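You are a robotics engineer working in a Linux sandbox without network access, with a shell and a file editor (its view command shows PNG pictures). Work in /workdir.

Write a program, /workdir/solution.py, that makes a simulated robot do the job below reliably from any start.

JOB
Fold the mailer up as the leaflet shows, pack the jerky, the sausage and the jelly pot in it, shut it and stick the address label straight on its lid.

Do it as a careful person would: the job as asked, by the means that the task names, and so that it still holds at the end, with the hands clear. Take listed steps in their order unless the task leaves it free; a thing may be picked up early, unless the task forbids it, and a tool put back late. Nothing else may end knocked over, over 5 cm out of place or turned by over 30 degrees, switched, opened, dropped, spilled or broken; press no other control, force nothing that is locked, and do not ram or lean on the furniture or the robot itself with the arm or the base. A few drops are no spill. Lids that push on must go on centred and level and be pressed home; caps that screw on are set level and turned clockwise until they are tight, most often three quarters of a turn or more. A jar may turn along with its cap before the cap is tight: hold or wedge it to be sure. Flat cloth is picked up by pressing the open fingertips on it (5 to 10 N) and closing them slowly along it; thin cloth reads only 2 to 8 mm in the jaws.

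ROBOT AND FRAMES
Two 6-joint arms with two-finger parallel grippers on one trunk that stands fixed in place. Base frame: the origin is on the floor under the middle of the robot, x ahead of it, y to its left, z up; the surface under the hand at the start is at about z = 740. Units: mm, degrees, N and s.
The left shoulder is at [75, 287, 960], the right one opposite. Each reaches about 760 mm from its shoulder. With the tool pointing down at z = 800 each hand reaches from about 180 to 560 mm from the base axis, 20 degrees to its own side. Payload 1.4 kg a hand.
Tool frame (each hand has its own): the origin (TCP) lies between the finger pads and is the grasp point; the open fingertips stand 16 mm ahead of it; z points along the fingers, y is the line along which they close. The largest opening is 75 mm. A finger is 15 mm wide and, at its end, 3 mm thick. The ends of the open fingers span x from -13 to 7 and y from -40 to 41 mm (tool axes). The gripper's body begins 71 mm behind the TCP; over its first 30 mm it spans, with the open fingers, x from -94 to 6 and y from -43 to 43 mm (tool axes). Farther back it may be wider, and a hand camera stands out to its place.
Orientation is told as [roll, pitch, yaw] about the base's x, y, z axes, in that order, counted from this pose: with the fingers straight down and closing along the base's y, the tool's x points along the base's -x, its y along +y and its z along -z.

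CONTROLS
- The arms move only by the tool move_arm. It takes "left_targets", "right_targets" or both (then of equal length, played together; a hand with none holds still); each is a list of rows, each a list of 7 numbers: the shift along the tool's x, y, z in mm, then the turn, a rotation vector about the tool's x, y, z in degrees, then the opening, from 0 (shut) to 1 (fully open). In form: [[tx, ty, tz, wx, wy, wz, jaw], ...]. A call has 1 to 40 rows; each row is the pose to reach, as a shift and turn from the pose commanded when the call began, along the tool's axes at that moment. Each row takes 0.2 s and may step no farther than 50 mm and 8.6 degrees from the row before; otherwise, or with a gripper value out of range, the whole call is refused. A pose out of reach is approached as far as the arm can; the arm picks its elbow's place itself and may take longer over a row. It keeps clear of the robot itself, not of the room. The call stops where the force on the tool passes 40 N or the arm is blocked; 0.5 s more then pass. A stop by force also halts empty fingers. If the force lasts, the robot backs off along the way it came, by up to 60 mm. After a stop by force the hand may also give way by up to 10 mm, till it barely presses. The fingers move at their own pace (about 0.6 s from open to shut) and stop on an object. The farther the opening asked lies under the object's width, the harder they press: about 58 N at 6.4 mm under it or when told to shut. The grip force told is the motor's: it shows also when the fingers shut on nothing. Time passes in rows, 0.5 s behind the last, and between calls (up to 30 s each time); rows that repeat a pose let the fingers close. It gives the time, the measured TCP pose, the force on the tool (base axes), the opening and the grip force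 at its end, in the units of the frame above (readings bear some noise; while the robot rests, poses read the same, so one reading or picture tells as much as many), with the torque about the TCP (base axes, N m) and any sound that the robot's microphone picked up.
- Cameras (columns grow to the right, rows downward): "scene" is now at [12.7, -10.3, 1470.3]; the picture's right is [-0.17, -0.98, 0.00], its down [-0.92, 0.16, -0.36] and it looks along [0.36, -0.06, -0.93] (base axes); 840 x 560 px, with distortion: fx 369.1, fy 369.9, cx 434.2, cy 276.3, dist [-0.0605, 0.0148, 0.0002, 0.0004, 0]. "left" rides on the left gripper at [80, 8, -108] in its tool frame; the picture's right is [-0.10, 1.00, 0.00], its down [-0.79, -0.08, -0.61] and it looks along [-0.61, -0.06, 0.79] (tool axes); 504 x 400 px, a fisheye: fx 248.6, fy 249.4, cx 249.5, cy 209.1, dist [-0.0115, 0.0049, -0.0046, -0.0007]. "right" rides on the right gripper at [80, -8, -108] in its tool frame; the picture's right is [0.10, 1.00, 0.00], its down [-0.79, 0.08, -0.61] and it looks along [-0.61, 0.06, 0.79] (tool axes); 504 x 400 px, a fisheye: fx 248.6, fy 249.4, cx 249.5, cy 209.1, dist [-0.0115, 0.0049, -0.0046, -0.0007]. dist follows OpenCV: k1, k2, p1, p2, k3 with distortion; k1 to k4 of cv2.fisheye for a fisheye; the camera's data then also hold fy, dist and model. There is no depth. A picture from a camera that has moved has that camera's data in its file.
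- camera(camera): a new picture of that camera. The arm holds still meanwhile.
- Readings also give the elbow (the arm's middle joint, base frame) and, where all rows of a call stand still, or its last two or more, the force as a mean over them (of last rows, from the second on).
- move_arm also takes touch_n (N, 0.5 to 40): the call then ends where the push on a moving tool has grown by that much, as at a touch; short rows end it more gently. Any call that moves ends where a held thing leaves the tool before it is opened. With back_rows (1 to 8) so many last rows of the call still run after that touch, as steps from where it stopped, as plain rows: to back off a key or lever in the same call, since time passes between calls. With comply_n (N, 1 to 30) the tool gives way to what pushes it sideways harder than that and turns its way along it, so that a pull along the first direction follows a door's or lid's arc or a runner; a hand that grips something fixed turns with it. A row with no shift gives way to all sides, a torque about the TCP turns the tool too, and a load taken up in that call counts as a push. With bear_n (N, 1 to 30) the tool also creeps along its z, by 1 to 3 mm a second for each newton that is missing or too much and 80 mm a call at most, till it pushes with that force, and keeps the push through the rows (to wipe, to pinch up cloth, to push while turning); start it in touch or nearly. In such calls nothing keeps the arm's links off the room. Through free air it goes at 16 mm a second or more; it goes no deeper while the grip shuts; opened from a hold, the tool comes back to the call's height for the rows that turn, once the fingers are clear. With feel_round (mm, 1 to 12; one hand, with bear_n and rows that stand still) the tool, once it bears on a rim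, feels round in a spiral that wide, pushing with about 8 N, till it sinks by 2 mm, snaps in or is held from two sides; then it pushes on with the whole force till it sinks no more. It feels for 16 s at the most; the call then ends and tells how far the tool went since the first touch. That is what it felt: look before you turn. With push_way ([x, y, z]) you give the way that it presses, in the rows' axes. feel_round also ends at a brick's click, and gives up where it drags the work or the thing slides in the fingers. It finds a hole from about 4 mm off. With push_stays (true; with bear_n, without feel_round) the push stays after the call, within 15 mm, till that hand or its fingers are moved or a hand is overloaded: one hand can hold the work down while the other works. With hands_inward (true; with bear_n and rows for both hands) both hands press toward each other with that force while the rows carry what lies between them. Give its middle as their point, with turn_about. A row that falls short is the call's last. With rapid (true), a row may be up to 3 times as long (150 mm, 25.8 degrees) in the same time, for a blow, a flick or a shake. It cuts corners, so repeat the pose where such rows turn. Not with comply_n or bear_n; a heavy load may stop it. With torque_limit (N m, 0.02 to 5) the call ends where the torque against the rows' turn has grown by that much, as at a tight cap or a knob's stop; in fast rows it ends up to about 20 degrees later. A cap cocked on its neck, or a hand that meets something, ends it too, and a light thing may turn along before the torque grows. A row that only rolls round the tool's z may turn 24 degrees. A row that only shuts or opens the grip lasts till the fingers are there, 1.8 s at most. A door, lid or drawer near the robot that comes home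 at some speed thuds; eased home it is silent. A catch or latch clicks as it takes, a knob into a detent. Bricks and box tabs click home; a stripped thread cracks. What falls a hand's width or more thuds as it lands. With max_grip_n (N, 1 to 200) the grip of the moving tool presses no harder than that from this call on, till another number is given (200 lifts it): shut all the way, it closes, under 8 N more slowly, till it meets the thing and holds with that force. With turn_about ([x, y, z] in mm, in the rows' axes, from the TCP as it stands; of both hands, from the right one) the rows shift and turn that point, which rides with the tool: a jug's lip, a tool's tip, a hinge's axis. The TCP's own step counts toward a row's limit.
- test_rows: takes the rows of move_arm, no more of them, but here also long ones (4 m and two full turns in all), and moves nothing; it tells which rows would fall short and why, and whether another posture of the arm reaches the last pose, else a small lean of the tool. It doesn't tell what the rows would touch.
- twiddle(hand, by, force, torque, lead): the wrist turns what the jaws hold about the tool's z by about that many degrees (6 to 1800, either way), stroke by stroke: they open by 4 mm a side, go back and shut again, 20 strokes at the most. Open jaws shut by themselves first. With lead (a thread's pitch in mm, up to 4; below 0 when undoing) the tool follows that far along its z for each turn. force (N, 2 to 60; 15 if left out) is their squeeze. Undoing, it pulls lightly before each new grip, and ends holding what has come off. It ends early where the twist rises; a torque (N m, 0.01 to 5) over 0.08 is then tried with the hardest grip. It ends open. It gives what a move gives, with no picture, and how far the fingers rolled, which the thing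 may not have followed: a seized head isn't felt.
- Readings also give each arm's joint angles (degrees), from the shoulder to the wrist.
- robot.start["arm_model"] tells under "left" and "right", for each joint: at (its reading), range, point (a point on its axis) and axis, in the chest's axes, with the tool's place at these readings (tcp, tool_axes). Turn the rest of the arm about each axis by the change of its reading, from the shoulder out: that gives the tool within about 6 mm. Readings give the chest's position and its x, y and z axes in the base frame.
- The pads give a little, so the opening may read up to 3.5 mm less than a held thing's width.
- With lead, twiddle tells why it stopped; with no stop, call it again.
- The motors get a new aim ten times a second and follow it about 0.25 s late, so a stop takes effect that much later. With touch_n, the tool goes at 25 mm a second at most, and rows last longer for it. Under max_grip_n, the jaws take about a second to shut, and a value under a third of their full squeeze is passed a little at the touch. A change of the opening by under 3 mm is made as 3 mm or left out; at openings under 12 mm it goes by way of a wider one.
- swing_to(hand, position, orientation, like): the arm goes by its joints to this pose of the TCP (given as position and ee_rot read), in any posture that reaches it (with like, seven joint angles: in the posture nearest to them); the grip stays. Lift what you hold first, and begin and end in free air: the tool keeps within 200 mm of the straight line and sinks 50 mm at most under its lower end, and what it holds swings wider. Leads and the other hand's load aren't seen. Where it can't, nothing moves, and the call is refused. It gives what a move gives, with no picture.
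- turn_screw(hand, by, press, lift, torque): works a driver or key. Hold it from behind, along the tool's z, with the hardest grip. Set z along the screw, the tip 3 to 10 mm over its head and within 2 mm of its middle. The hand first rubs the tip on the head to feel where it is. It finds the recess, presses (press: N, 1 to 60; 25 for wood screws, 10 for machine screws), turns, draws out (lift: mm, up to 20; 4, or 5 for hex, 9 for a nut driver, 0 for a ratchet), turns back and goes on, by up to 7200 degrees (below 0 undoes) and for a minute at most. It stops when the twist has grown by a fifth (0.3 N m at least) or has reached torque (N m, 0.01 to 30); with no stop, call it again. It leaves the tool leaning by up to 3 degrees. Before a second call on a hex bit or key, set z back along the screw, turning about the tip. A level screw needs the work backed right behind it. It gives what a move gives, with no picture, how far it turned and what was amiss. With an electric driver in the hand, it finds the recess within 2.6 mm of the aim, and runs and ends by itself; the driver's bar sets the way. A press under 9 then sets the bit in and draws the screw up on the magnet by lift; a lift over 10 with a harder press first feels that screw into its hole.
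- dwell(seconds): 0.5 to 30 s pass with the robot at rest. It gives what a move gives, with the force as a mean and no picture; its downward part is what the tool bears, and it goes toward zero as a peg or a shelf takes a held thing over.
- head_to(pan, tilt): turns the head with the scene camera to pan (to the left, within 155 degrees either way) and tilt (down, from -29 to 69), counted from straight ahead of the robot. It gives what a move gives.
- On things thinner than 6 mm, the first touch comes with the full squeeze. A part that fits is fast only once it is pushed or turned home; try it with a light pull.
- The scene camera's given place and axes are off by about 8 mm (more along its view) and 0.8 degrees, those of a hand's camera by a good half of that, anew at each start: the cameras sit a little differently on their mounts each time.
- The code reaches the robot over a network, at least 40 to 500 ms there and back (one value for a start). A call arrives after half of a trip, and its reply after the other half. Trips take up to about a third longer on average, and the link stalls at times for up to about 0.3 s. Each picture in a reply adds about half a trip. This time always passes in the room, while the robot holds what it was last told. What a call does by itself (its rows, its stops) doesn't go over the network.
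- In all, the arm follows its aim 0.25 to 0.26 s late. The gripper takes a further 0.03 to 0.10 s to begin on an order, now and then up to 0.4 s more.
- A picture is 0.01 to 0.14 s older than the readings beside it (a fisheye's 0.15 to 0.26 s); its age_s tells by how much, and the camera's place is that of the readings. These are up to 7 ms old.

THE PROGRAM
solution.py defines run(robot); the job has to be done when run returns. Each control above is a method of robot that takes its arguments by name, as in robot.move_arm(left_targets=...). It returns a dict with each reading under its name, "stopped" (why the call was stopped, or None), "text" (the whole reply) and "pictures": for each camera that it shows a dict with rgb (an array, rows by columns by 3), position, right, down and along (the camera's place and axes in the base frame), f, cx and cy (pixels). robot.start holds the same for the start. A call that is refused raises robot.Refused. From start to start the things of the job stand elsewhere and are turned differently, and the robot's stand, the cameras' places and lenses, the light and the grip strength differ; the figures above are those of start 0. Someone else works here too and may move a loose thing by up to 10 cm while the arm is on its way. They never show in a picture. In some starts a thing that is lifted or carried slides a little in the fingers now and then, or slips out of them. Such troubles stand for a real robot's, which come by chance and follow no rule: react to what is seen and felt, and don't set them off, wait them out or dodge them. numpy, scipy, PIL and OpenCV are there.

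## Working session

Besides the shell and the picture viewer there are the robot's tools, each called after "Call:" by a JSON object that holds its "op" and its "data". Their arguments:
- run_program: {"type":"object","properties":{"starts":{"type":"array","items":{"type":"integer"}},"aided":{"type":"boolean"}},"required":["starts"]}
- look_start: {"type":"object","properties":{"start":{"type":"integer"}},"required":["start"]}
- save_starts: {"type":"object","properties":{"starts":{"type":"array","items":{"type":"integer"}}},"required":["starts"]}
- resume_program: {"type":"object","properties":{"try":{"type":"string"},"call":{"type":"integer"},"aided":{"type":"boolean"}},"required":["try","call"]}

Start 0 reads:
time: 0.0
left_position: [256.9, 95.1, 1022.4]
left_ee_rot: [0.0, -0.3, -0.1]
left_wrist_force: [-0.1, -0.3, -0.4]
left_moment: [-0.03, -0.03, -0.02]
left_finger_gap: 75.0
left_gripper_force: 0.1
left_joint angles: [40.5, 10.2, 0.0, 83.7, 85.9, 90.2, 40.4]
left_elbow: [110.9, 256.9, 1220.1]
right_position: [302.4, -299.8, 1024.0]
right_ee_rot: [-0.2, 0.5, 0.4]
right_wrist_force: [-0.4, -0.2, 1.2]
right_moment: [0.03, 0.0, 0.01]
right_finger_gap: 75.0
right_gripper_force: 0.0
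right_joint angles: [0.2, 4.2, 0.0, 90.3, 86.0, 90.2, -0.2]
right_elbow: [98.8, -300.0, 1223.0]
chest position: [-0.1, 0.1, 960.0]
chest axes: [[1.0, 0.0, 0.0], [0.0, 1.0, 0.0], [0.0, 0.0, 1.0]]
head pan, tilt: [-10.0, 68.8]
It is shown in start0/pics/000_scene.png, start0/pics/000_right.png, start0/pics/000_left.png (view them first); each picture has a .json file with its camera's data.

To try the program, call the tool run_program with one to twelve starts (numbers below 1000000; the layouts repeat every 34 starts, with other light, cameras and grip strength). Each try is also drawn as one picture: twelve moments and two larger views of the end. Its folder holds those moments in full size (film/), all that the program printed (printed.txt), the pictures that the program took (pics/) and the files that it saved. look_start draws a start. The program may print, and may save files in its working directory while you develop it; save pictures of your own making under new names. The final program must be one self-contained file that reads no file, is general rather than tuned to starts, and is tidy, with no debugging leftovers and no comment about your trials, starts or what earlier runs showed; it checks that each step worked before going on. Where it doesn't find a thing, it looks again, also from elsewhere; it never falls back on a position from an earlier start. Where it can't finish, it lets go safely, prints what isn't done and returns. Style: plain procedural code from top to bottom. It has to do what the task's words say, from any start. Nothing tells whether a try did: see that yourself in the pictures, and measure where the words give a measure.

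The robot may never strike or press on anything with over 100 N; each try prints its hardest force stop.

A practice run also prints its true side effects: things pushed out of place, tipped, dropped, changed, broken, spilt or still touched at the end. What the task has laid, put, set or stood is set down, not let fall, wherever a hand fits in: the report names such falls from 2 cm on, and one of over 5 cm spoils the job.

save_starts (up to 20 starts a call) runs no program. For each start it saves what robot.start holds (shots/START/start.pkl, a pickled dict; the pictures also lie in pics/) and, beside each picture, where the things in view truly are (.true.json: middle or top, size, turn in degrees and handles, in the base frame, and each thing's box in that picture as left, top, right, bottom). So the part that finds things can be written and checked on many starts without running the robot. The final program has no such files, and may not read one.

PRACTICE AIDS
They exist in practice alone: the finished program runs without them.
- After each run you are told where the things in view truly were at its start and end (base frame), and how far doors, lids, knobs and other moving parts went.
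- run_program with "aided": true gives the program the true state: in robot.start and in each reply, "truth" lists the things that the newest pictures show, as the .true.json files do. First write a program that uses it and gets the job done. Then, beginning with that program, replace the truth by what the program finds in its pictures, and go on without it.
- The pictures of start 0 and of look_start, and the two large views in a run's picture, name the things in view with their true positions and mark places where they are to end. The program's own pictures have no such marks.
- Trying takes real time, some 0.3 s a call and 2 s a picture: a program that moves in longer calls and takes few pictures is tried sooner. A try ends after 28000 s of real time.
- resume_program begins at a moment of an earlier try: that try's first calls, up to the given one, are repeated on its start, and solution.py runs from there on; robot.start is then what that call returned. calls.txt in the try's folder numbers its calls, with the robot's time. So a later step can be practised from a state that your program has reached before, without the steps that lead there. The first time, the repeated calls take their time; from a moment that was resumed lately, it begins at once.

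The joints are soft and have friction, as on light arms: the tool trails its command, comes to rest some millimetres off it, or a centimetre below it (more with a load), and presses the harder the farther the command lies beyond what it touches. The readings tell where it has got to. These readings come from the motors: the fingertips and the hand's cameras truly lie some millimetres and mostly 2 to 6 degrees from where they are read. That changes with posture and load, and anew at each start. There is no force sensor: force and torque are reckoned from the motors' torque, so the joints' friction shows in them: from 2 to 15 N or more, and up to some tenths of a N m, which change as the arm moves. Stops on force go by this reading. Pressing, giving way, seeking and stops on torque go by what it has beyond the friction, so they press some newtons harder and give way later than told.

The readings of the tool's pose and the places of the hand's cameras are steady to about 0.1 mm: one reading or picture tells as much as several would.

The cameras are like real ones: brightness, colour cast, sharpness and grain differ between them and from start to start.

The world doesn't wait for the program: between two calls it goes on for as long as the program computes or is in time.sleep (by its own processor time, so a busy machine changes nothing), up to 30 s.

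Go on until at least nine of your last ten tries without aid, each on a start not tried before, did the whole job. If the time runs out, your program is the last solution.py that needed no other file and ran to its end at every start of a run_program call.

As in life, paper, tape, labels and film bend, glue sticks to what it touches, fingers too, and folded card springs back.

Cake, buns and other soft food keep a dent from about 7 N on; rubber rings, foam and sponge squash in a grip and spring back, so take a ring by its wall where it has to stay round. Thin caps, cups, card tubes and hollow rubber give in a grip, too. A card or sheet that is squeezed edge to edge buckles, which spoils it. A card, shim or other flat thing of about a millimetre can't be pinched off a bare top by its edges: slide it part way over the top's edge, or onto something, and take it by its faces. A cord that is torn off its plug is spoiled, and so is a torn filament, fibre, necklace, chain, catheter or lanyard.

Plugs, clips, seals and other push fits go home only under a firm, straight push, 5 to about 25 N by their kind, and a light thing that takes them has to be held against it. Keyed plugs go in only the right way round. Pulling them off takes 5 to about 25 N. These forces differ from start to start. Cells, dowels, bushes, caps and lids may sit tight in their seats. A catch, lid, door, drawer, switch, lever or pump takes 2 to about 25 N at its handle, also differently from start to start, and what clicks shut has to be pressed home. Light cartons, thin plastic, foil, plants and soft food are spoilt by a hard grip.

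```bash
cd /workdir; ls -laR . | head -50; cat start0/pics/*.json; nproc; free -g; python3 -V; pip list 2>/dev/null
```

```text
.:
total 16
drwxr-xr-x  4 agent agent 4096 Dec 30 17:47 .
drwxr-xr-x 22 root  root  4096 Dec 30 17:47 ..
drwxr-xr-x  2 agent agent 4096 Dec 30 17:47 pics
drwxr-xr-x  3 agent agent 4096 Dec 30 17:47 start0

./pics:
total 8
drwxr-xr-x 2 agent agent 4096 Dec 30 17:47 .
drwxr-xr-x 4 agent agent 4096 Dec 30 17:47 ..

./start0:
total 12
drwxr-xr-x 3 agent agent 4096 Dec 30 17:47 .
drwxr-xr-x 4 agent agent 4096 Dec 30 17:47 ..
drwxr-xr-x 2 agent agent 4096 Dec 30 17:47 pics

./start0/pics:
total 1196
drwxr-xr-x 2 agent agent   4096 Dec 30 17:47 .
drwxr-xr-x 3 agent agent   4096 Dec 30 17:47 ..
-rw-r--r-- 1 agent agent    276 Jan  1  1970 000_left.json
-rw-r--r-- 1 agent agent 261019 Jan  1  1970 000_left.png
-rw-r--r-- 1 agent agent    276 Jan  1  1970 000_right.json
-rw-r--r-- 1 agent agent 298425 Jan  1  1970 000_right.png
-rw-r--r-- 1 agent agent    274 Jan  1  1970 000_scene.json
-rw-r--r-- 1 agent agent 641059 Jan  1  1970 000_scene.png
{"position": [178.1, 103.0, 1130.6], "right": [0.0987, 0.9951, -0.0005], "down": [0.7842, -0.0775, 0.6156], "along": [0.6125, -0.0611, -0.7881], "f": 248.6, "cx": 249.5, "cy": 209.1, "fy": 249.4, "dist": [-0.0115, 0.0049, -0.0046, -0.0007], "model": "fisheye", "age_s": 0.174}{"position": [223.3, -308.9, 1132.6], "right": [-0.1054, 0.9945, -0.0029], "down": [0.7916, 0.0856, 0.6051], "along": [0.6019, 0.0615, -0.7962], "f": 248.6, "cx": 249.5, "cy": 209.1, "fy": 249.4, "dist": [-0.0115, 0.0049, -0.0046, -0.0007], "model": "fisheye", "age_s": 0.179}{"position": [12.7, -10.3, 1470.3], "right": [-0.1735, -0.9848, 0.0], "down": [-0.9183, 0.1618, -0.3613], "along": [0.3558, -0.0627, -0.9324], "f": 369.1, "cx": 434.2, "cy":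 276.3, "fy": 369.9, "dist": [-0.0605, 0.0148, 0.0002, 0.0004, 0], "model": "radial", "age_s": 0.041}2
               total        used        free      shared  buff/cache   available
Mem:               3           0           3           0           0           3
Swap:              0           0           0
Python 3.13.15
```

View /workdir/start0/pics/000_scene.png

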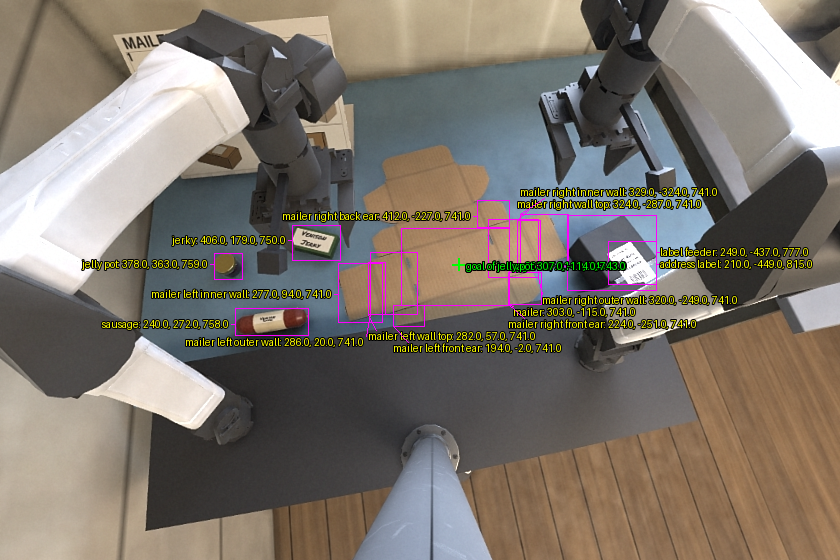

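View /workdir/start0/pics/000_right.png

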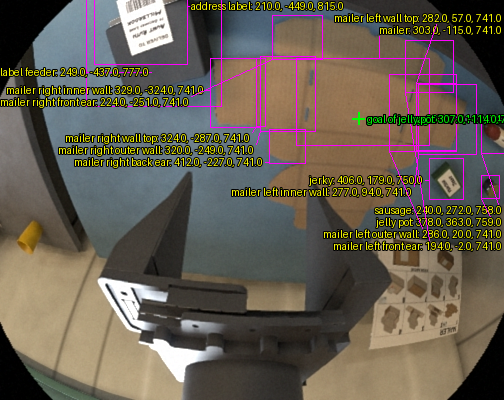

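View /workdir/start0/pics/000_left.png

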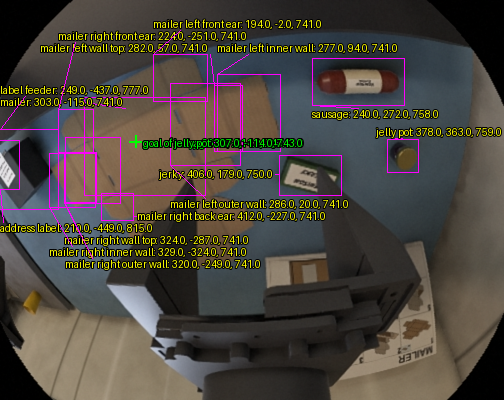

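Call:
{"op": "save_starts", "data": {"starts": [0,1,2,3,4,5,6,7,8,9,10,11,12,13,14,15,16,17,18,19]}}

```text
shots/0: start.pkl, pics/000_scene.true.json, pics/000_right.true.json, pics/000_left.true.json
shots/1: start.pkl, pics/000_scene.true.json, pics/000_right.true.json, pics/000_left.true.json
shots/2: start.pkl, pics/000_scene.true.json, pics/000_right.true.json, pics/000_left.true.json
shots/3: start.pkl, pics/000_scene.true.json, pics/000_right.true.json, pics/000_left.true.json
shots/4: start.pkl, pics/000_scene.true.json, pics/000_right.true.json, pics/000_left.true.json
shots/5: start.pkl, pics/000_scene.true.json, pics/000_right.true.json, pics/000_left.true.json
shots/6: start.pkl, pics/000_scene.true.json, pics/000_right.true.json, pics/000_left.true.json
shots/7: start.pkl, pics/000_scene.true.json, pics/000_right.true.json, pics/000_left.true.json
shots/8: start.pkl, pics/000_scene.true.json, pics/000_right.true.json, pics/000_left.true.json
shots/9: start.pkl, pics/000_scene.true.json, pics/000_right.true.json, pics/000_left.true.json
shots/10: start.pkl, pics/000_scene.true.json, pics/000_right.true.json, pics/000_left.true.json
shots/11: start.pkl, pics/000_scene.true.json, pics/000_right.true.json, pics/000_left.true.json
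shots/12: start.pkl, pics/000_scene.true.json, pics/000_right.true.json, pics/000_left.true.json
shots/13: start.pkl, pics/000_scene.true.json, pics/000_right.true.json, pics/000_left.true.json
shots/14: start.pkl, pics/000_scene.true.json, pics/000_right.true.json, pics/000_left.true.json
shots/15: start.pkl, pics/000_scene.true.json, pics/000_right.true.json, pics/000_left.true.json
shots/16: start.pkl, pics/000_scene.true.json, pics/000_right.true.json, pics/000_left.true.json
shots/17: start.pkl, pics/000_scene.true.json, pics/000_right.true.json, pics/000_left.true.json
shots/18: start.pkl, pics/000_scene.true.json, pics/000_right.true.json, pics/000_left.true.json
shots/19: start.pkl, pics/000_scene.true.json, pics/000_right.true.json, pics/000_left.true.json
```

Call:
{"op": "look_start", "data": {"start": 1}}

```text
time: 0.0
left_position: [261.3, 466.0, 982.3]
left_ee_rot: [0.8, 0.0, -0.1]
left_wrist_force: [0.8, -0.3, -1.2]
left_moment: [0.0, 0.0, -0.02]
left_finger_gap: 74.9
left_gripper_force: 0.0
left_joint angles: [-33.7, 4.8, 0.0, 99.1, 75.7, 90.7, -33.8]
left_elbow: [95.1, 322.9, 1223.1]
right_position: [320.2, -98.1, 954.7]
right_ee_rot: [0.0, -0.3, 0.1]
right_wrist_force: [0.3, 0.0, 0.2]
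right_moment: [-0.02, -0.02, -0.01]
right_finger_gap: 74.9
right_gripper_force: 0.1
right_joint angles: [33.7, 20.4, 0.0, 86.2, 73.2, 90.2, 33.5]
right_elbow: [153.0, -237.8, 1207.0]
chest position: [-0.1, -0.1, 960.0]
chest axes: [[1.0, 0.0, 0.0], [0.0, 1.0, 0.0], [0.0, 0.0, 1.0]]
head pan, tilt: [-4.3, 58.3]
pictures: runs/002_start1/pics/000_scene.png, runs/002_start1/pics/000_right.png, runs/002_start1/pics/000_left.png
```

```bash
cd /workdir; cat shots/0/pics/000_scene.true.json; echo; python3 -c "
import pickle
d=pickle.load(open('shots/0/start.pkl','rb'))
for k,v in d.items():
    if k=='pictures':
        for c,p in v.items(): print(c,{a:(b if a!='rgb' else b.shape) for a,b in p.items()})
    else: print(k,repr(v))
"; python3 -c "import numpy,scipy,cv2,PIL;print(numpy.__version__,scipy.__version__,cv2.__version__,PIL.__version__)"; python3 -c "import matplotlib"; python3 -c "import mujoco"; which gcc g++ ffmpeg
```

```text
{"time_s": 0.0, "things": [{"name": "mailer", "centre": [303.0, -115.0, 741.0], "size": [201.0, 123.0, 3.0], "yaw": -83.0, "tilt": 0, "foot_top_z": [740.0, 743.0], "box": [401, 228, 509, 305]}, {"name": "jerky", "centre": [406.0, 179.0, 750.0], "size": [100.0, 52.0, 20.0], "yaw": -115.0, "tilt": 0, "foot_top_z": [740.0, 760.0], "box": [292, 225, 340, 260]}, {"name": "mailer inside", "top": [307.0, -114.0, 743.0], "size": [157.0, 96.0], "yaw": -83.0}, {"name": "sausage", "centre": [240.0, 272.0, 758.0], "size": [140.0, 38.0, 36.0], "yaw": -91.0, "tilt": 0, "foot_top_z": [740.0, 776.0], "box": [235, 308, 308, 335]}, {"name": "jelly pot", "centre": [378.0, 363.0, 759.0], "size": [46.0, 46.0, 38.0], "yaw": 141.0, "tilt": 0, "foot_top_z": [740.0, 778.0], "box": [214, 253, 242, 279]}, {"name": "address label", "centre": [210.0, -449.0, 815.0], "size":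 [60.0, 84.0, 0.0], "yaw": -73.0, "tilt": 0, "foot_top_z": [814.0, 816.0], "box": [608, 241, 656, 284]}, {"name": "mailer left inner wall", "centre": [277.0, 94.0, 741.0], "handles": [[274.0, 120.0, 741.0]], "moves": "turns", "axis": [0.99, 0.12, 0.0], "pivot": [281.0, 60.0, 741.0], "now": 0.0, "shut_open": [90.0, 0.0], "box": [338, 263, 382, 322]}, {"name": "mailer right wall top", "centre": [324.0, -287.0, 741.0], "moves": "turns", "axis": [-0.99, -0.12, 0.0], "pivot": [324.0, -283.0, 741.0], "now": -0.0, "shut_open": [90.0, 0.0], "box": [517, 220, 540, 267]}, {"name": "mailer right inner wall", "centre": [329.0, -324.0, 741.0], "handles": [[332.0, -350.0, 741.0]], "moves": "turns", "axis": [-0.99, -0.12, 0.0], "pivot": [325.0, -290.0, 741.0], "now": -0.0, "shut_open": [90.0, 0.0], "box": [520, 214, 568, 266]}, {"name": "mailer left wall top", "centre": [282.0, 57.0, 741.0], "moves": "turns", "axis": [0.99, 0.12, 0.0], "pivot": [282.0, 54.0, 741.0], "now": 0.0, "shut_open": [90.0, 0.0], "box": [368, 262, 385, 314]}, {"name": "label feeder", "centre": [249.0, -437.0, 777.0], "size": [120.0, 118.0, 75.0], "yaw": -73.0, "tilt": 0, "foot_top_z": [740.0, 815.0], "box": [567, 215, 656, 290]}, {"name": "mailer right outer wall", "centre": [320.0, -249.0, 741.0], "moves": "turns", "axis": [-0.99, -0.12, 0.0], "pivot": [315.0, -215.0, 741.0], "now": 0.0, "shut_open": [90.0, 0.0], "box": [488, 219, 538, 277]}, {"name": "mailer left outer wall", "centre": [286.0, 20.0, 741.0], "moves": "turns", "axis": [0.99, 0.12, 0.0], "pivot": [290.0, -15.0, 741.0], "now": 0.0, "shut_open": [90.0, 0.0], "box": [370, 252, 417, 314]}, {"name": "mailer right front ear", "centre": [224.0, -251.0, 741.0], "handles": [[231.0, -272.0, 741.0]], "moves": "turns", "axis": [-0.99, -0.12, 0.0], "pivot": [219.0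, -223.0, 741.0], "now": 0.0, "shut_open": [90.0, 0.0], "box": [508, 272, 541, 304]}, {"name": "mailer left front ear", "centre": [194.0, -2.0, 741.0], "handles": [[195.0, 20.0, 741.0]], "moves": "turns", "axis": [0.99, 0.12, 0.0], "pivot": [195.0, -30.0, 741.0], "now": -0.0, "shut_open": [90.0, 0.0], "box": [393, 305, 424, 326]}, {"name": "mailer right back ear", "centre": [412.0, -227.0, 741.0], "handles": [[411.0, -249.0, 741.0]], "moves": "turns", "axis": [-0.99, -0.12, 0.0], "pivot": [411.0, -200.0, 741.0], "now": 0.0, "shut_open": [90.0, 0.0], "box": [477, 200, 509, 227]}]}
stopped None
text 'time: 0.0\nleft_position: [256.9, 95.1, 1022.4]\nleft_ee_rot: [0.0, -0.3, -0.1]\nleft_wrist_force: [-0.1, -0.3, -0.4]\nleft_moment: [-0.03, -0.03, -0.02]\nleft_finger_gap: 75.0\nleft_gripper_force: 0.1\nleft_joint angles: [40.5, 10.2, 0.0, 83.7, 85.9, 90.2, 40.4]\nleft_elbow: [110.9, 256.9, 1220.1]\nright_position: [302.4, -299.8, 1024.0]\nright_ee_rot: [-0.2, 0.5, 0.4]\nright_wrist_force: [-0.4, -0.2, 1.2]\nright_moment: [0.03, 0.0, 0.01]\nright_finger_gap: 75.0\nright_gripper_force: 0.0\nright_joint angles: [0.2, 4.2, 0.0, 90.3, 86.0, 90.2, -0.2]\nright_elbow: [98.8, -300.0, 1223.0]\nchest position: [-0.1, 0.1, 960.0]\nchest axes: [[1.0, 0.0, 0.0], [0.0, 1.0, 0.0], [0.0, 0.0, 1.0]]\nhead pan, tilt: [-10.0, 68.8]'
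time 0.0
left_position [256.9, 95.1, 1022.4]
left_ee_rot [0.0, -0.3, -0.1]
left_wrist_force [-0.1, -0.3, -0.4]
left_moment [-0.03, -0.03, -0.02]
left_finger_gap 75.0
left_gripper_force 0.1
left_joint angles [40.5, 10.2, 0.0, 83.7, 85.9, 90.2, 40.4]
left_elbow [110.9, 256.9, 1220.1]
right_position [302.4, -299.8, 1024.0]
right_ee_rot [-0.2, 0.5, 0.4]
right_wrist_force [-0.4, -0.2, 1.2]
right_moment [0.03, 0.0, 0.01]
right_finger_gap 75.0
right_gripper_force 0.0
right_joint angles [0.2, 4.2, 0.0, 90.3, 86.0, 90.2, -0.2]
right_elbow [98.8, -300.0, 1223.0]
chest position [-0.1, 0.1, 960.0]
chest axes [[1.0, 0.0, 0.0], [0.0, 1.0, 0.0], [0.0, 0.0, 1.0]]
head pan, tilt [-10.0, 68.8]
scene {'position': array([  12.7,  -10.3, 1470.3]), 'right': array([-0.1735, -0.9848,  0.    ]), 'down': array([-0.9183,  0.1618, -0.3613]), 'along': array([ 0.3558, -0.0627, -0.9324]), 'f': 369.1, 'cx': 434.2, 'cy': 276.3, 'fy': 369.9, 'dist': array([-0.0605,  0.0148,  0.0002,  0.0004,  0.    ]), 'model': 'radial', 'age_s': 0.041, 'rgb': (560, 840, 3)}
right {'position': array([ 223.3, -308.9, 1132.6]), 'right': array([-0.1054,  0.9945, -0.0029]), 'down': array([0.7916, 0.0856, 0.6051]), 'along': array([ 0.6019,  0.0615, -0.7962]), 'f': 248.6, 'cx': 249.5, 'cy': 209.1, 'fy': 249.4, 'dist': array([-0.0115,  0.0049, -0.0046, -0.0007]), 'model': 'fisheye', 'age_s': 0.179, 'rgb': (400, 504, 3)}
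left {'position': array([ 178.1,  103. , 1130.6]), 'right': array([ 9.870e-02,  9.951e-01, -5.000e-04]), 'down': array([ 0.7842, -0.0775,  0.6156]), 'along': array([ 0.6125, -0.0611, -0.7881]), 'f': 248.6, 'cx': 249.5, 'cy': 209.1, 'fy': 249.4, 'dist': array([-0.0115,  0.0049, -0.0046, -0.0007]), 'model': 'fisheye', 'age_s': 0.174, 'rgb': (400, 504, 3)}
arm_model {'left': {'at': [40.48, 10.2, 0.0, 83.71, 85.86, 90.17, 40.36], 'range': [[-148.0, 173.0], [-88.0, 118.0], [0.0, 0.0], [2.0, 175.0], [-88.0, 88.0], [2.0, 178.0], [-118.0, 118.0]], 'point': [[60.0, 300.0, -40.9], [75.2, 287.0, 0.0], [75.2, 287.0, 0.0], [110.8, 256.7, 259.8], [299.8, 95.3, 303.0], [330.1, 69.5, 229.1], [300.2, 95.1, 193.7]], 'axis': [[0.0, 0.0, -1.0], [0.6492, 0.7606, 0.0], [0.0, 0.0, 0.0], [0.6492, 0.7606, 0.0], [0.6492, 0.7606, 0.0], [0.7606, -0.6492, 0.0039], [-0.0049, 0.0003, 1.0]], 'slides': [False, False, False, False, False, False, False], 'tcp': [256.8, 95.2, 62.5], 'tool_axes': [[-1.0, 0.0022, -0.0049], [0.0022, 1.0, -0.0003], [0.0049, -0.0003, -1.0]]}, 'right': {'at': [0.21, 4.22, 0.0, 90.27, 85.97, 90.19, -0.17], 'range': [[-148.0, 173.0], [-88.0, 118.0], [0.0, 0.0], [2.0, 175.0], [-88.0, 88.0], [2.0, 178.0], [-118.0, 118.0]], 'point': [[60.0, -300.0, -40.9], [80.0, -299.9, 0.0], [80.0, -299.9, 0.0], [99.4, -299.8, 263.3], [348.4, -298.9, 303.9], [387.3, -298.8, 229.6], [347.5, -299.1, 194.6]], 'axis': [[0.0, 0.0, 1.0], [-0.0037, 1.0, 0.0], [0.0, 0.0, 0.0], [-0.0037, 1.0, 0.0], [-0.0037, 1.0, 0.0], [-1.0, -0.0037, 0.0081], [-0.0081, -0.0034, -1.0]], 'slides': [False, False, False, False, False, False, False], 'tcp': [302.4, -299.8, 64.0], 'tool_axes': [[-0.9999, -0.0067, 0.0081], [-0.0067, 1.0, -0.0033], [-0.0081, -0.0034, -1.0]]}}
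2.3.5 1.16.1 4.12.0 12.3.0Traceback (most recent call last):
  File "<string>", line 1, in <module>
    import matplotlib
ModuleNotFoundError: No module named 'matplotlib'
which: no gcc in (/usr/local/sbin:/usr/local/bin:/usr/sbin:/usr/bin:/sbin:/bin)
which: no g++ in (/usr/local/sbin:/usr/local/bin:/usr/sbin:/usr/bin:/sbin:/bin)
which: no ffmpeg in (/usr/local/sbin:/usr/local/bin:/usr/sbin:/usr/bin:/sbin:/bin)
```

View /workdir/shots/1/pics/000_scene.png

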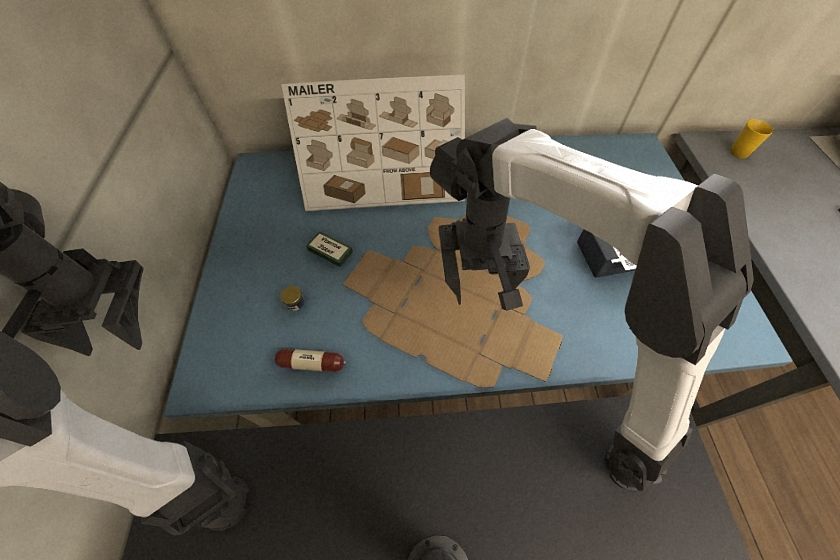

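Call:
{"op": "save_starts", "data": {"starts": [20,21,22,23,24,25,26,27,28,29,30,31,32,33]}}

```text
shots/20: start.pkl, pics/000_scene.true.json, pics/000_right.true.json, pics/000_left.true.json
shots/21: start.pkl, pics/000_scene.true.json, pics/000_right.true.json, pics/000_left.true.json
shots/22: start.pkl, pics/000_scene.true.json, pics/000_right.true.json, pics/000_left.true.json
shots/23: start.pkl, pics/000_scene.true.json, pics/000_right.true.json, pics/000_left.true.json
shots/24: start.pkl, pics/000_scene.true.json, pics/000_right.true.json, pics/000_left.true.json
shots/25: start.pkl, pics/000_scene.true.json, pics/000_right.true.json, pics/000_left.true.json
shots/26: start.pkl, pics/000_scene.true.json, pics/000_right.true.json, pics/000_left.true.json
shots/27: start.pkl, pics/000_scene.true.json, pics/000_right.true.json, pics/000_left.true.json
shots/28: start.pkl, pics/000_scene.true.json, pics/000_right.true.json, pics/000_left.true.json
shots/29: start.pkl, pics/000_scene.true.json, pics/000_right.true.json, pics/000_left.true.json
shots/30: start.pkl, pics/000_scene.true.json, pics/000_right.true.json, pics/000_left.true.json
shots/31: start.pkl, pics/000_scene.true.json, pics/000_right.true.json, pics/000_left.true.json
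shots/32: start.pkl, pics/000_scene.true.json, pics/000_right.true.json, pics/000_left.true.json
shots/33: start.pkl, pics/000_scene.true.json, pics/000_right.true.json, pics/000_left.true.json
```

```bash
cd /workdir; mkdir -p dev; cat > dev/mont.py <<'E'
import cv2,numpy as np,sys
def mont(ims,cols,w=None,labels=None):
    if w: ims=[cv2.resize(i,(w,int(i.shape[0]*w/i.shape[1])),interpolation=cv2.INTER_AREA if w<i.shape[1] else cv2.INTER_CUBIC) for i in ims]
    H=max(i.shape[0] for i in ims);W=max(i.shape[1] for i in ims)
    rows=(len(ims)+cols-1)//cols
    o=np.zeros((rows*H,cols*W,3),np.uint8)
    for k,i in enumerate(ims):
        r,c=divmod(k,cols); o[r*H:r*H+i.shape[0],c*W:c*W+i.shape[1]]=i
        if labels: cv2.putText(o,str(labels[k]),(c*W+5,r*H+18),0,0.6,(0,255,255),2)
    return o
E
python3 -c "
import sys;sys.path.insert(0,'dev')
from mont import *
for a,b in((0,12),(12,24),(24,34)):
    cv2.imwrite(f'dev/m{a}.png',mont([cv2.imread(f'shots/{i}/pics/000_scene.png') for i in range(a,b)],3,620,list(range(a,b))))
"
python3 - <<'E'
import json,glob
for i in range(34):
    T={}
    for f in glob.glob(f'/workdir/shots/{i}/pics/*.true.json'):
        for t in json.load(open(f))['things']: T[t['name']]=t
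    s=f'{i:2d} '
    for n in ['mailer','jerky','sausage','jelly pot','label feeder','address label']:
        t=T.get(n)
        s+= (f"{n[:5]} {[int(x) for x in t['centre']]} {[int(x) for x in t['size']]} {t['yaw']:.0f} | " if t else n+' none | ')
    print(s)
    if i==33: print(sorted(T))
E
```

```text
 0 maile [303, -115, 741] [201, 123, 3] -83 | jerky [406, 179, 750] [100, 52, 20] -115 | sausa [240, 272, 758] [140, 38, 36] -91 | jelly [378, 363, 759] [46, 46, 38] 141 | label [249, -437, 777] [120, 118, 75] -73 | addre [210, -449, 815] [60, 84, 0] -73 | 
 1 maile [407, -67, 741] [201, 123, 3] -122 | jerky [589, 204, 750] [100, 52, 20] -125 | sausa [308, 225, 758] [140, 38, 36] 81 | jelly [452, 274, 759] [46, 46, 38] -110 | label feeder none | addre [477, -474, 815] [60, 84, 0] -83 | 
 2 maile [318, -42, 741] [201, 123, 3] -124 | jerky [579, 72, 750] [100, 52, 20] -138 | sausa [290, 355, 758] [140, 38, 36] 121 | jelly [540, 296, 759] [46, 46, 38] 165 | label feeder none | addre [388, -403, 815] [60, 84, 0] -105 | 
 3 maile [406, -239, 741] [201, 123, 3] -20 | jerky [511, 150, 750] [100, 52, 20] 166 | sausa [257, 82, 758] [140, 38, 36] 158 | jelly [482, 385, 759] [46, 46, 38] 62 | label feeder none | addre [361, -466, 815] [60, 84, 0] -121 | 
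 4 maile [367, 103, 741] [201, 123, 3] -165 | jerky [301, 339, 750] [100, 52, 20] 35 | sausa [457, 437, 758] [140, 38, 36] 39 | jelly [333, 439, 759] [46, 46, 38] 72 | label [425, -337, 777] [120, 118, 75] -109 | addre [386, -324, 815] [60, 84, 0] -109 | 
 5 maile [406, -83, 741] [201, 123, 3] -65 | jerky [456, 217, 750] [100, 52, 20] 117 | sausa [351, 306, 758] [140, 38, 36] 87 | jelly [439, 452, 759] [46, 46, 38] -22 | label feeder none | addre [381, -388, 815] [60, 84, 0] -119 | 
 6 maile [382, -46, 741] [201, 123, 3] -109 | jerky [618, 131, 750] [100, 52, 20] -161 | sausa [450, 289, 758] [140, 38, 36] 162 | jelly [629, 286, 759] [46, 46, 38] -56 | label feeder none | addre [522, -374, 815] [60, 84, 0] -120 | 
 7 maile [341, -93, 741] [201, 123, 3] -146 | jerky [254, 141, 750] [100, 52, 20] 149 | sausa [542, 278, 758] [140, 38, 36] -123 | jelly [378, 250, 759] [46, 46, 38] 4 | label feeder none | addre [339, -471, 815] [60, 84, 0] -78 | 
 8 maile [440, -96, 741] [201, 123, 3] 133 | jerky [559, 327, 750] [100, 52, 20] 175 | sausa [376, 201, 758] [140, 38, 36] 22 | jelly [389, 345, 759] [46, 46, 38] -177 | label feeder none | addre [395, -451, 815] [60, 84, 0] -61 | 
 9 maile [517, 17, 741] [201, 123, 3] 119 | jerky [211, 412, 750] [100, 52, 20] 91 | sausa [387, 369, 758] [140, 38, 36] -44 | jelly [311, 542, 759] [46, 46, 38] -69 | label [530, -282, 777] [120, 118, 75] -111 | addre [492, -268, 815] [60, 84, 0] -111 | 
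10 maile [465, -59, 741] [201, 123, 3] 79 | jerky [505, 297, 750] [100, 52, 20] -42 | sausa [306, 380, 758] [140, 38, 36] 85 | jelly [280, 260, 759] [46, 46, 38] 180 | label [285, -290, 777] [120, 118, 75] -54 | addre [252, -314, 815] [60, 84, 0] -54 | 
11 maile [518, -60, 741] [201, 123, 3] 37 | jerky [409, 426, 750] [100, 52, 20] -104 | sausa [464, 536, 758] [140, 38, 36] -4 | jelly [386, 315, 759] [46, 46, 38] -142 | label [493, -366, 777] [120, 118, 75] -112 | addre [455, -350, 815] [60, 84, 0] -112 | 
12 maile [392, -57, 741] [201, 123, 3] -109 | jerky [659, 124, 750] [100, 52, 20] -161 | sausa [517, 198, 758] [140, 38, 36] 127 | jelly [395, 390, 759] [46, 46, 38] -150 | label feeder none | addre [561, -358, 815] [60, 84, 0] -128 | 
13 maile [408, -11, 741] [201, 123, 3] -128 | jerky [528, 283, 750] [100, 52, 20] -113 | sausa [398, 418, 758] [140, 38, 36] 79 | jelly [302, 336, 759] [46, 46, 38] -111 | label feeder none | addre [296, -365, 815] [60, 84, 0] -102 | 
14 maile [400, -75, 741] [201, 123, 3] 40 | jerky [534, 262, 750] [100, 52, 20] 27 | sausa [345, 378, 758] [140, 38, 36] 1 | jelly [371, 496, 759] [46, 46, 38] 51 | label feeder none | addre [358, -357, 815] [60, 84, 0] -88 | 
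15 maile [454, -48, 741] [201, 123, 3] -143 | jerky [534, 369, 750] [100, 52, 20] -47 | sausa [433, 234, 758] [140, 38, 36] 50 | jelly [373, 348, 759] [46, 46, 38] 141 | label feeder none | addre [428, -378, 815] [60, 84, 0] -114 | 
16 maile [433, -11, 741] [201, 123, 3] -104 | jerky [623, 322, 750] [100, 52, 20] -9 | sausa [378, 249, 758] [140, 38, 36] 102 | jelly [588, 184, 759] [46, 46, 38] 84 | label feeder none | addre [551, -471, 815] [60, 84, 0] -80 | 
17 maile [416, -15, 741] [201, 123, 3] -80 | jerky [565, 290, 750] [100, 52, 20] 145 | sausa [371, 314, 758] [140, 38, 36] -15 | jelly [398, 399, 759] [46, 46, 38] -57 | label feeder none | addre [595, -261, 815] [60, 84, 0] -126 | 
18 maile [280, -127, 741] [201, 123, 3] -92 | jerky [521, 199, 750] [100, 52, 20] -171 | sausa [359, 225, 758] [140, 38, 36] -67 | jelly [469, 82, 759] [46, 46, 38] 134 | label feeder none | addre [381, -471, 815] [60, 84, 0] -127 | 
19 maile [299, -160, 741] [201, 123, 3] -83 | jerky [367, 378, 750] [100, 52, 20] -77 | sausa [497, 127, 758] [140, 38, 36] 16 | jelly [233, 139, 759] [46, 46, 38] -4 | label feeder none | addre [449, -499, 815] [60, 84, 0] -66 | 
20 maile [467, -81, 741] [201, 123, 3] -116 | jerky [577, 229, 750] [100, 52, 20] 36 | sausa [326, 347, 758] [140, 38, 36] 85 | jelly [466, 384, 759] [46, 46, 38] -172 | label feeder none | addre [520, -409, 815] [60, 84, 0] -85 | 
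21 maile [424, -78, 741] [201, 123, 3] 40 | jerky [461, 417, 750] [100, 52, 20] -82 | sausa [371, 245, 758] [140, 38, 36] -105 | jelly [353, 379, 759] [46, 46, 38] -138 | label [490, -418, 777] [120, 118, 75] -89 | addre [449, -419, 815] [60, 84, 0] -89 | 
22 maile [369, -66, 741] [201, 123, 3] -97 | jerky [688, 123, 750] [100, 52, 20] 118 | sausa [394, 423, 758] [140, 38, 36] -101 | jelly [535, 221, 759] [46, 46, 38] 132 | label feeder none | addre [440, -423, 815] [60, 84, 0] -92 | 
23 maile [419, 24, 741] [201, 123, 3] -114 | jerky [650, 417, 750] [100, 52, 20] 52 | sausa [413, 354, 758] [140, 38, 36] -140 | jelly [451, 490, 759] [46, 46, 38] -69 | label [551, -367, 777] [120, 118, 75] -105 | addre [511, -356, 815] [60, 84, 0] -105 | 
24 maile [381, -169, 741] [201, 123, 3] -79 | jerky [488, 208, 750] [100, 52, 20] 167 | sausa [339, 181, 758] [140, 38, 36] 168 | jelly [477, 85, 759] [46, 46, 38] -150 | label feeder none | addre [319, -485, 815] [60, 84, 0] -86 | 
25 maile [332, -70, 741] [201, 123, 3] -97 | jerky [567, 161, 750] [100, 52, 20] -21 | sausa [317, 194, 758] [140, 38, 36] -168 | jelly [538, 355, 759] [46, 46, 38] 100 | label feeder none | addre [381, -550, 815] [60, 84, 0] -61 | 
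26 maile [436, -138, 741] [201, 123, 3] 26 | jerky [477, 198, 750] [100, 52, 20] 167 | sausa [341, 436, 758] [140, 38, 36] 1 | jelly [367, 264, 759] [46, 46, 38] 148 | label feeder none | addre [509, -354, 815] [60, 84, 0] -92 | 
27 maile [354, 26, 741] [201, 123, 3] -65 | jerky [581, 316, 750] [100, 52, 20] -22 | sausa [388, 385, 758] [140, 38, 36] 90 | jelly [456, 392, 759] [46, 46, 38] 144 | label feeder none | addre [505, -354, 815] [60, 84, 0] -100 | 
28 maile [467, -41, 741] [201, 123, 3] 94 | jerky [257, 279, 750] [100, 52, 20] 69 | sausa [377, 320, 758] [140, 38, 36] -63 | jelly [552, 299, 759] [46, 46, 38] -49 | label feeder none | addre [485, -461, 815] [60, 84, 0] -76 | 
29 maile [411, 31, 741] [201, 123, 3] -69 | jerky [549, 353, 750] [100, 52, 20] 26 | sausa [537, 462, 758] [140, 38, 36] 24 | jelly [286, 416, 759] [46, 46, 38] 128 | label feeder none | addre [557, -286, 815] [60, 84, 0] -74 | 
30 maile [371, 23, 741] [201, 123, 3] -133 | jerky [276, 424, 750] [100, 52, 20] -130 | sausa [525, 344, 758] [140, 38, 36] -144 | jelly [234, 243, 759] [46, 46, 38] -102 | label [281, -365, 777] [120, 118, 75] -102 | addre [241, -356, 815] [60, 84, 0] -102 | 
31 maile [457, 99, 741] [201, 123, 3] -110 | jerky [498, 506, 750] [100, 52, 20] 81 | sausa [473, 377, 758] [140, 38, 36] 160 | jelly [412, 509, 759] [46, 46, 38] -9 | label [457, -304, 777] [120, 118, 75] -117 | addre [421, -286, 815] [60, 84, 0] -117 | 
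32 maile [436, 2, 741] [201, 123, 3] -131 | jerky [381, 434, 750] [100, 52, 20] 101 | sausa [556, 266, 758] [140, 38, 36] -154 | jelly [275, 242, 759] [46, 46, 38] 168 | label feeder none | addre [535, -410, 815] [60, 84, 0] -80 | 
33 maile [284, 51, 741] [201, 123, 3] -59 | jerky [435, 460, 750] [100, 52, 20] 138 | sausa [249, 366, 758] [140, 38, 36] -163 | jelly [241, 473, 759] [46, 46, 38] -139 | label feeder none | addre [433, -346, 815] [60, 84, 0] -117 | 
['address label', 'jelly pot', 'jerky', 'mailer', 'mailer back wall', 'mailer front wall', 'mailer inside', 'mailer left back ear', 'mailer left front ear', 'mailer left outer wall', 'mailer right back ear', 'mailer right front ear', 'mailer right inner wall', 'mailer right outer wall', 'mailer right wall top', 'sausage']
```

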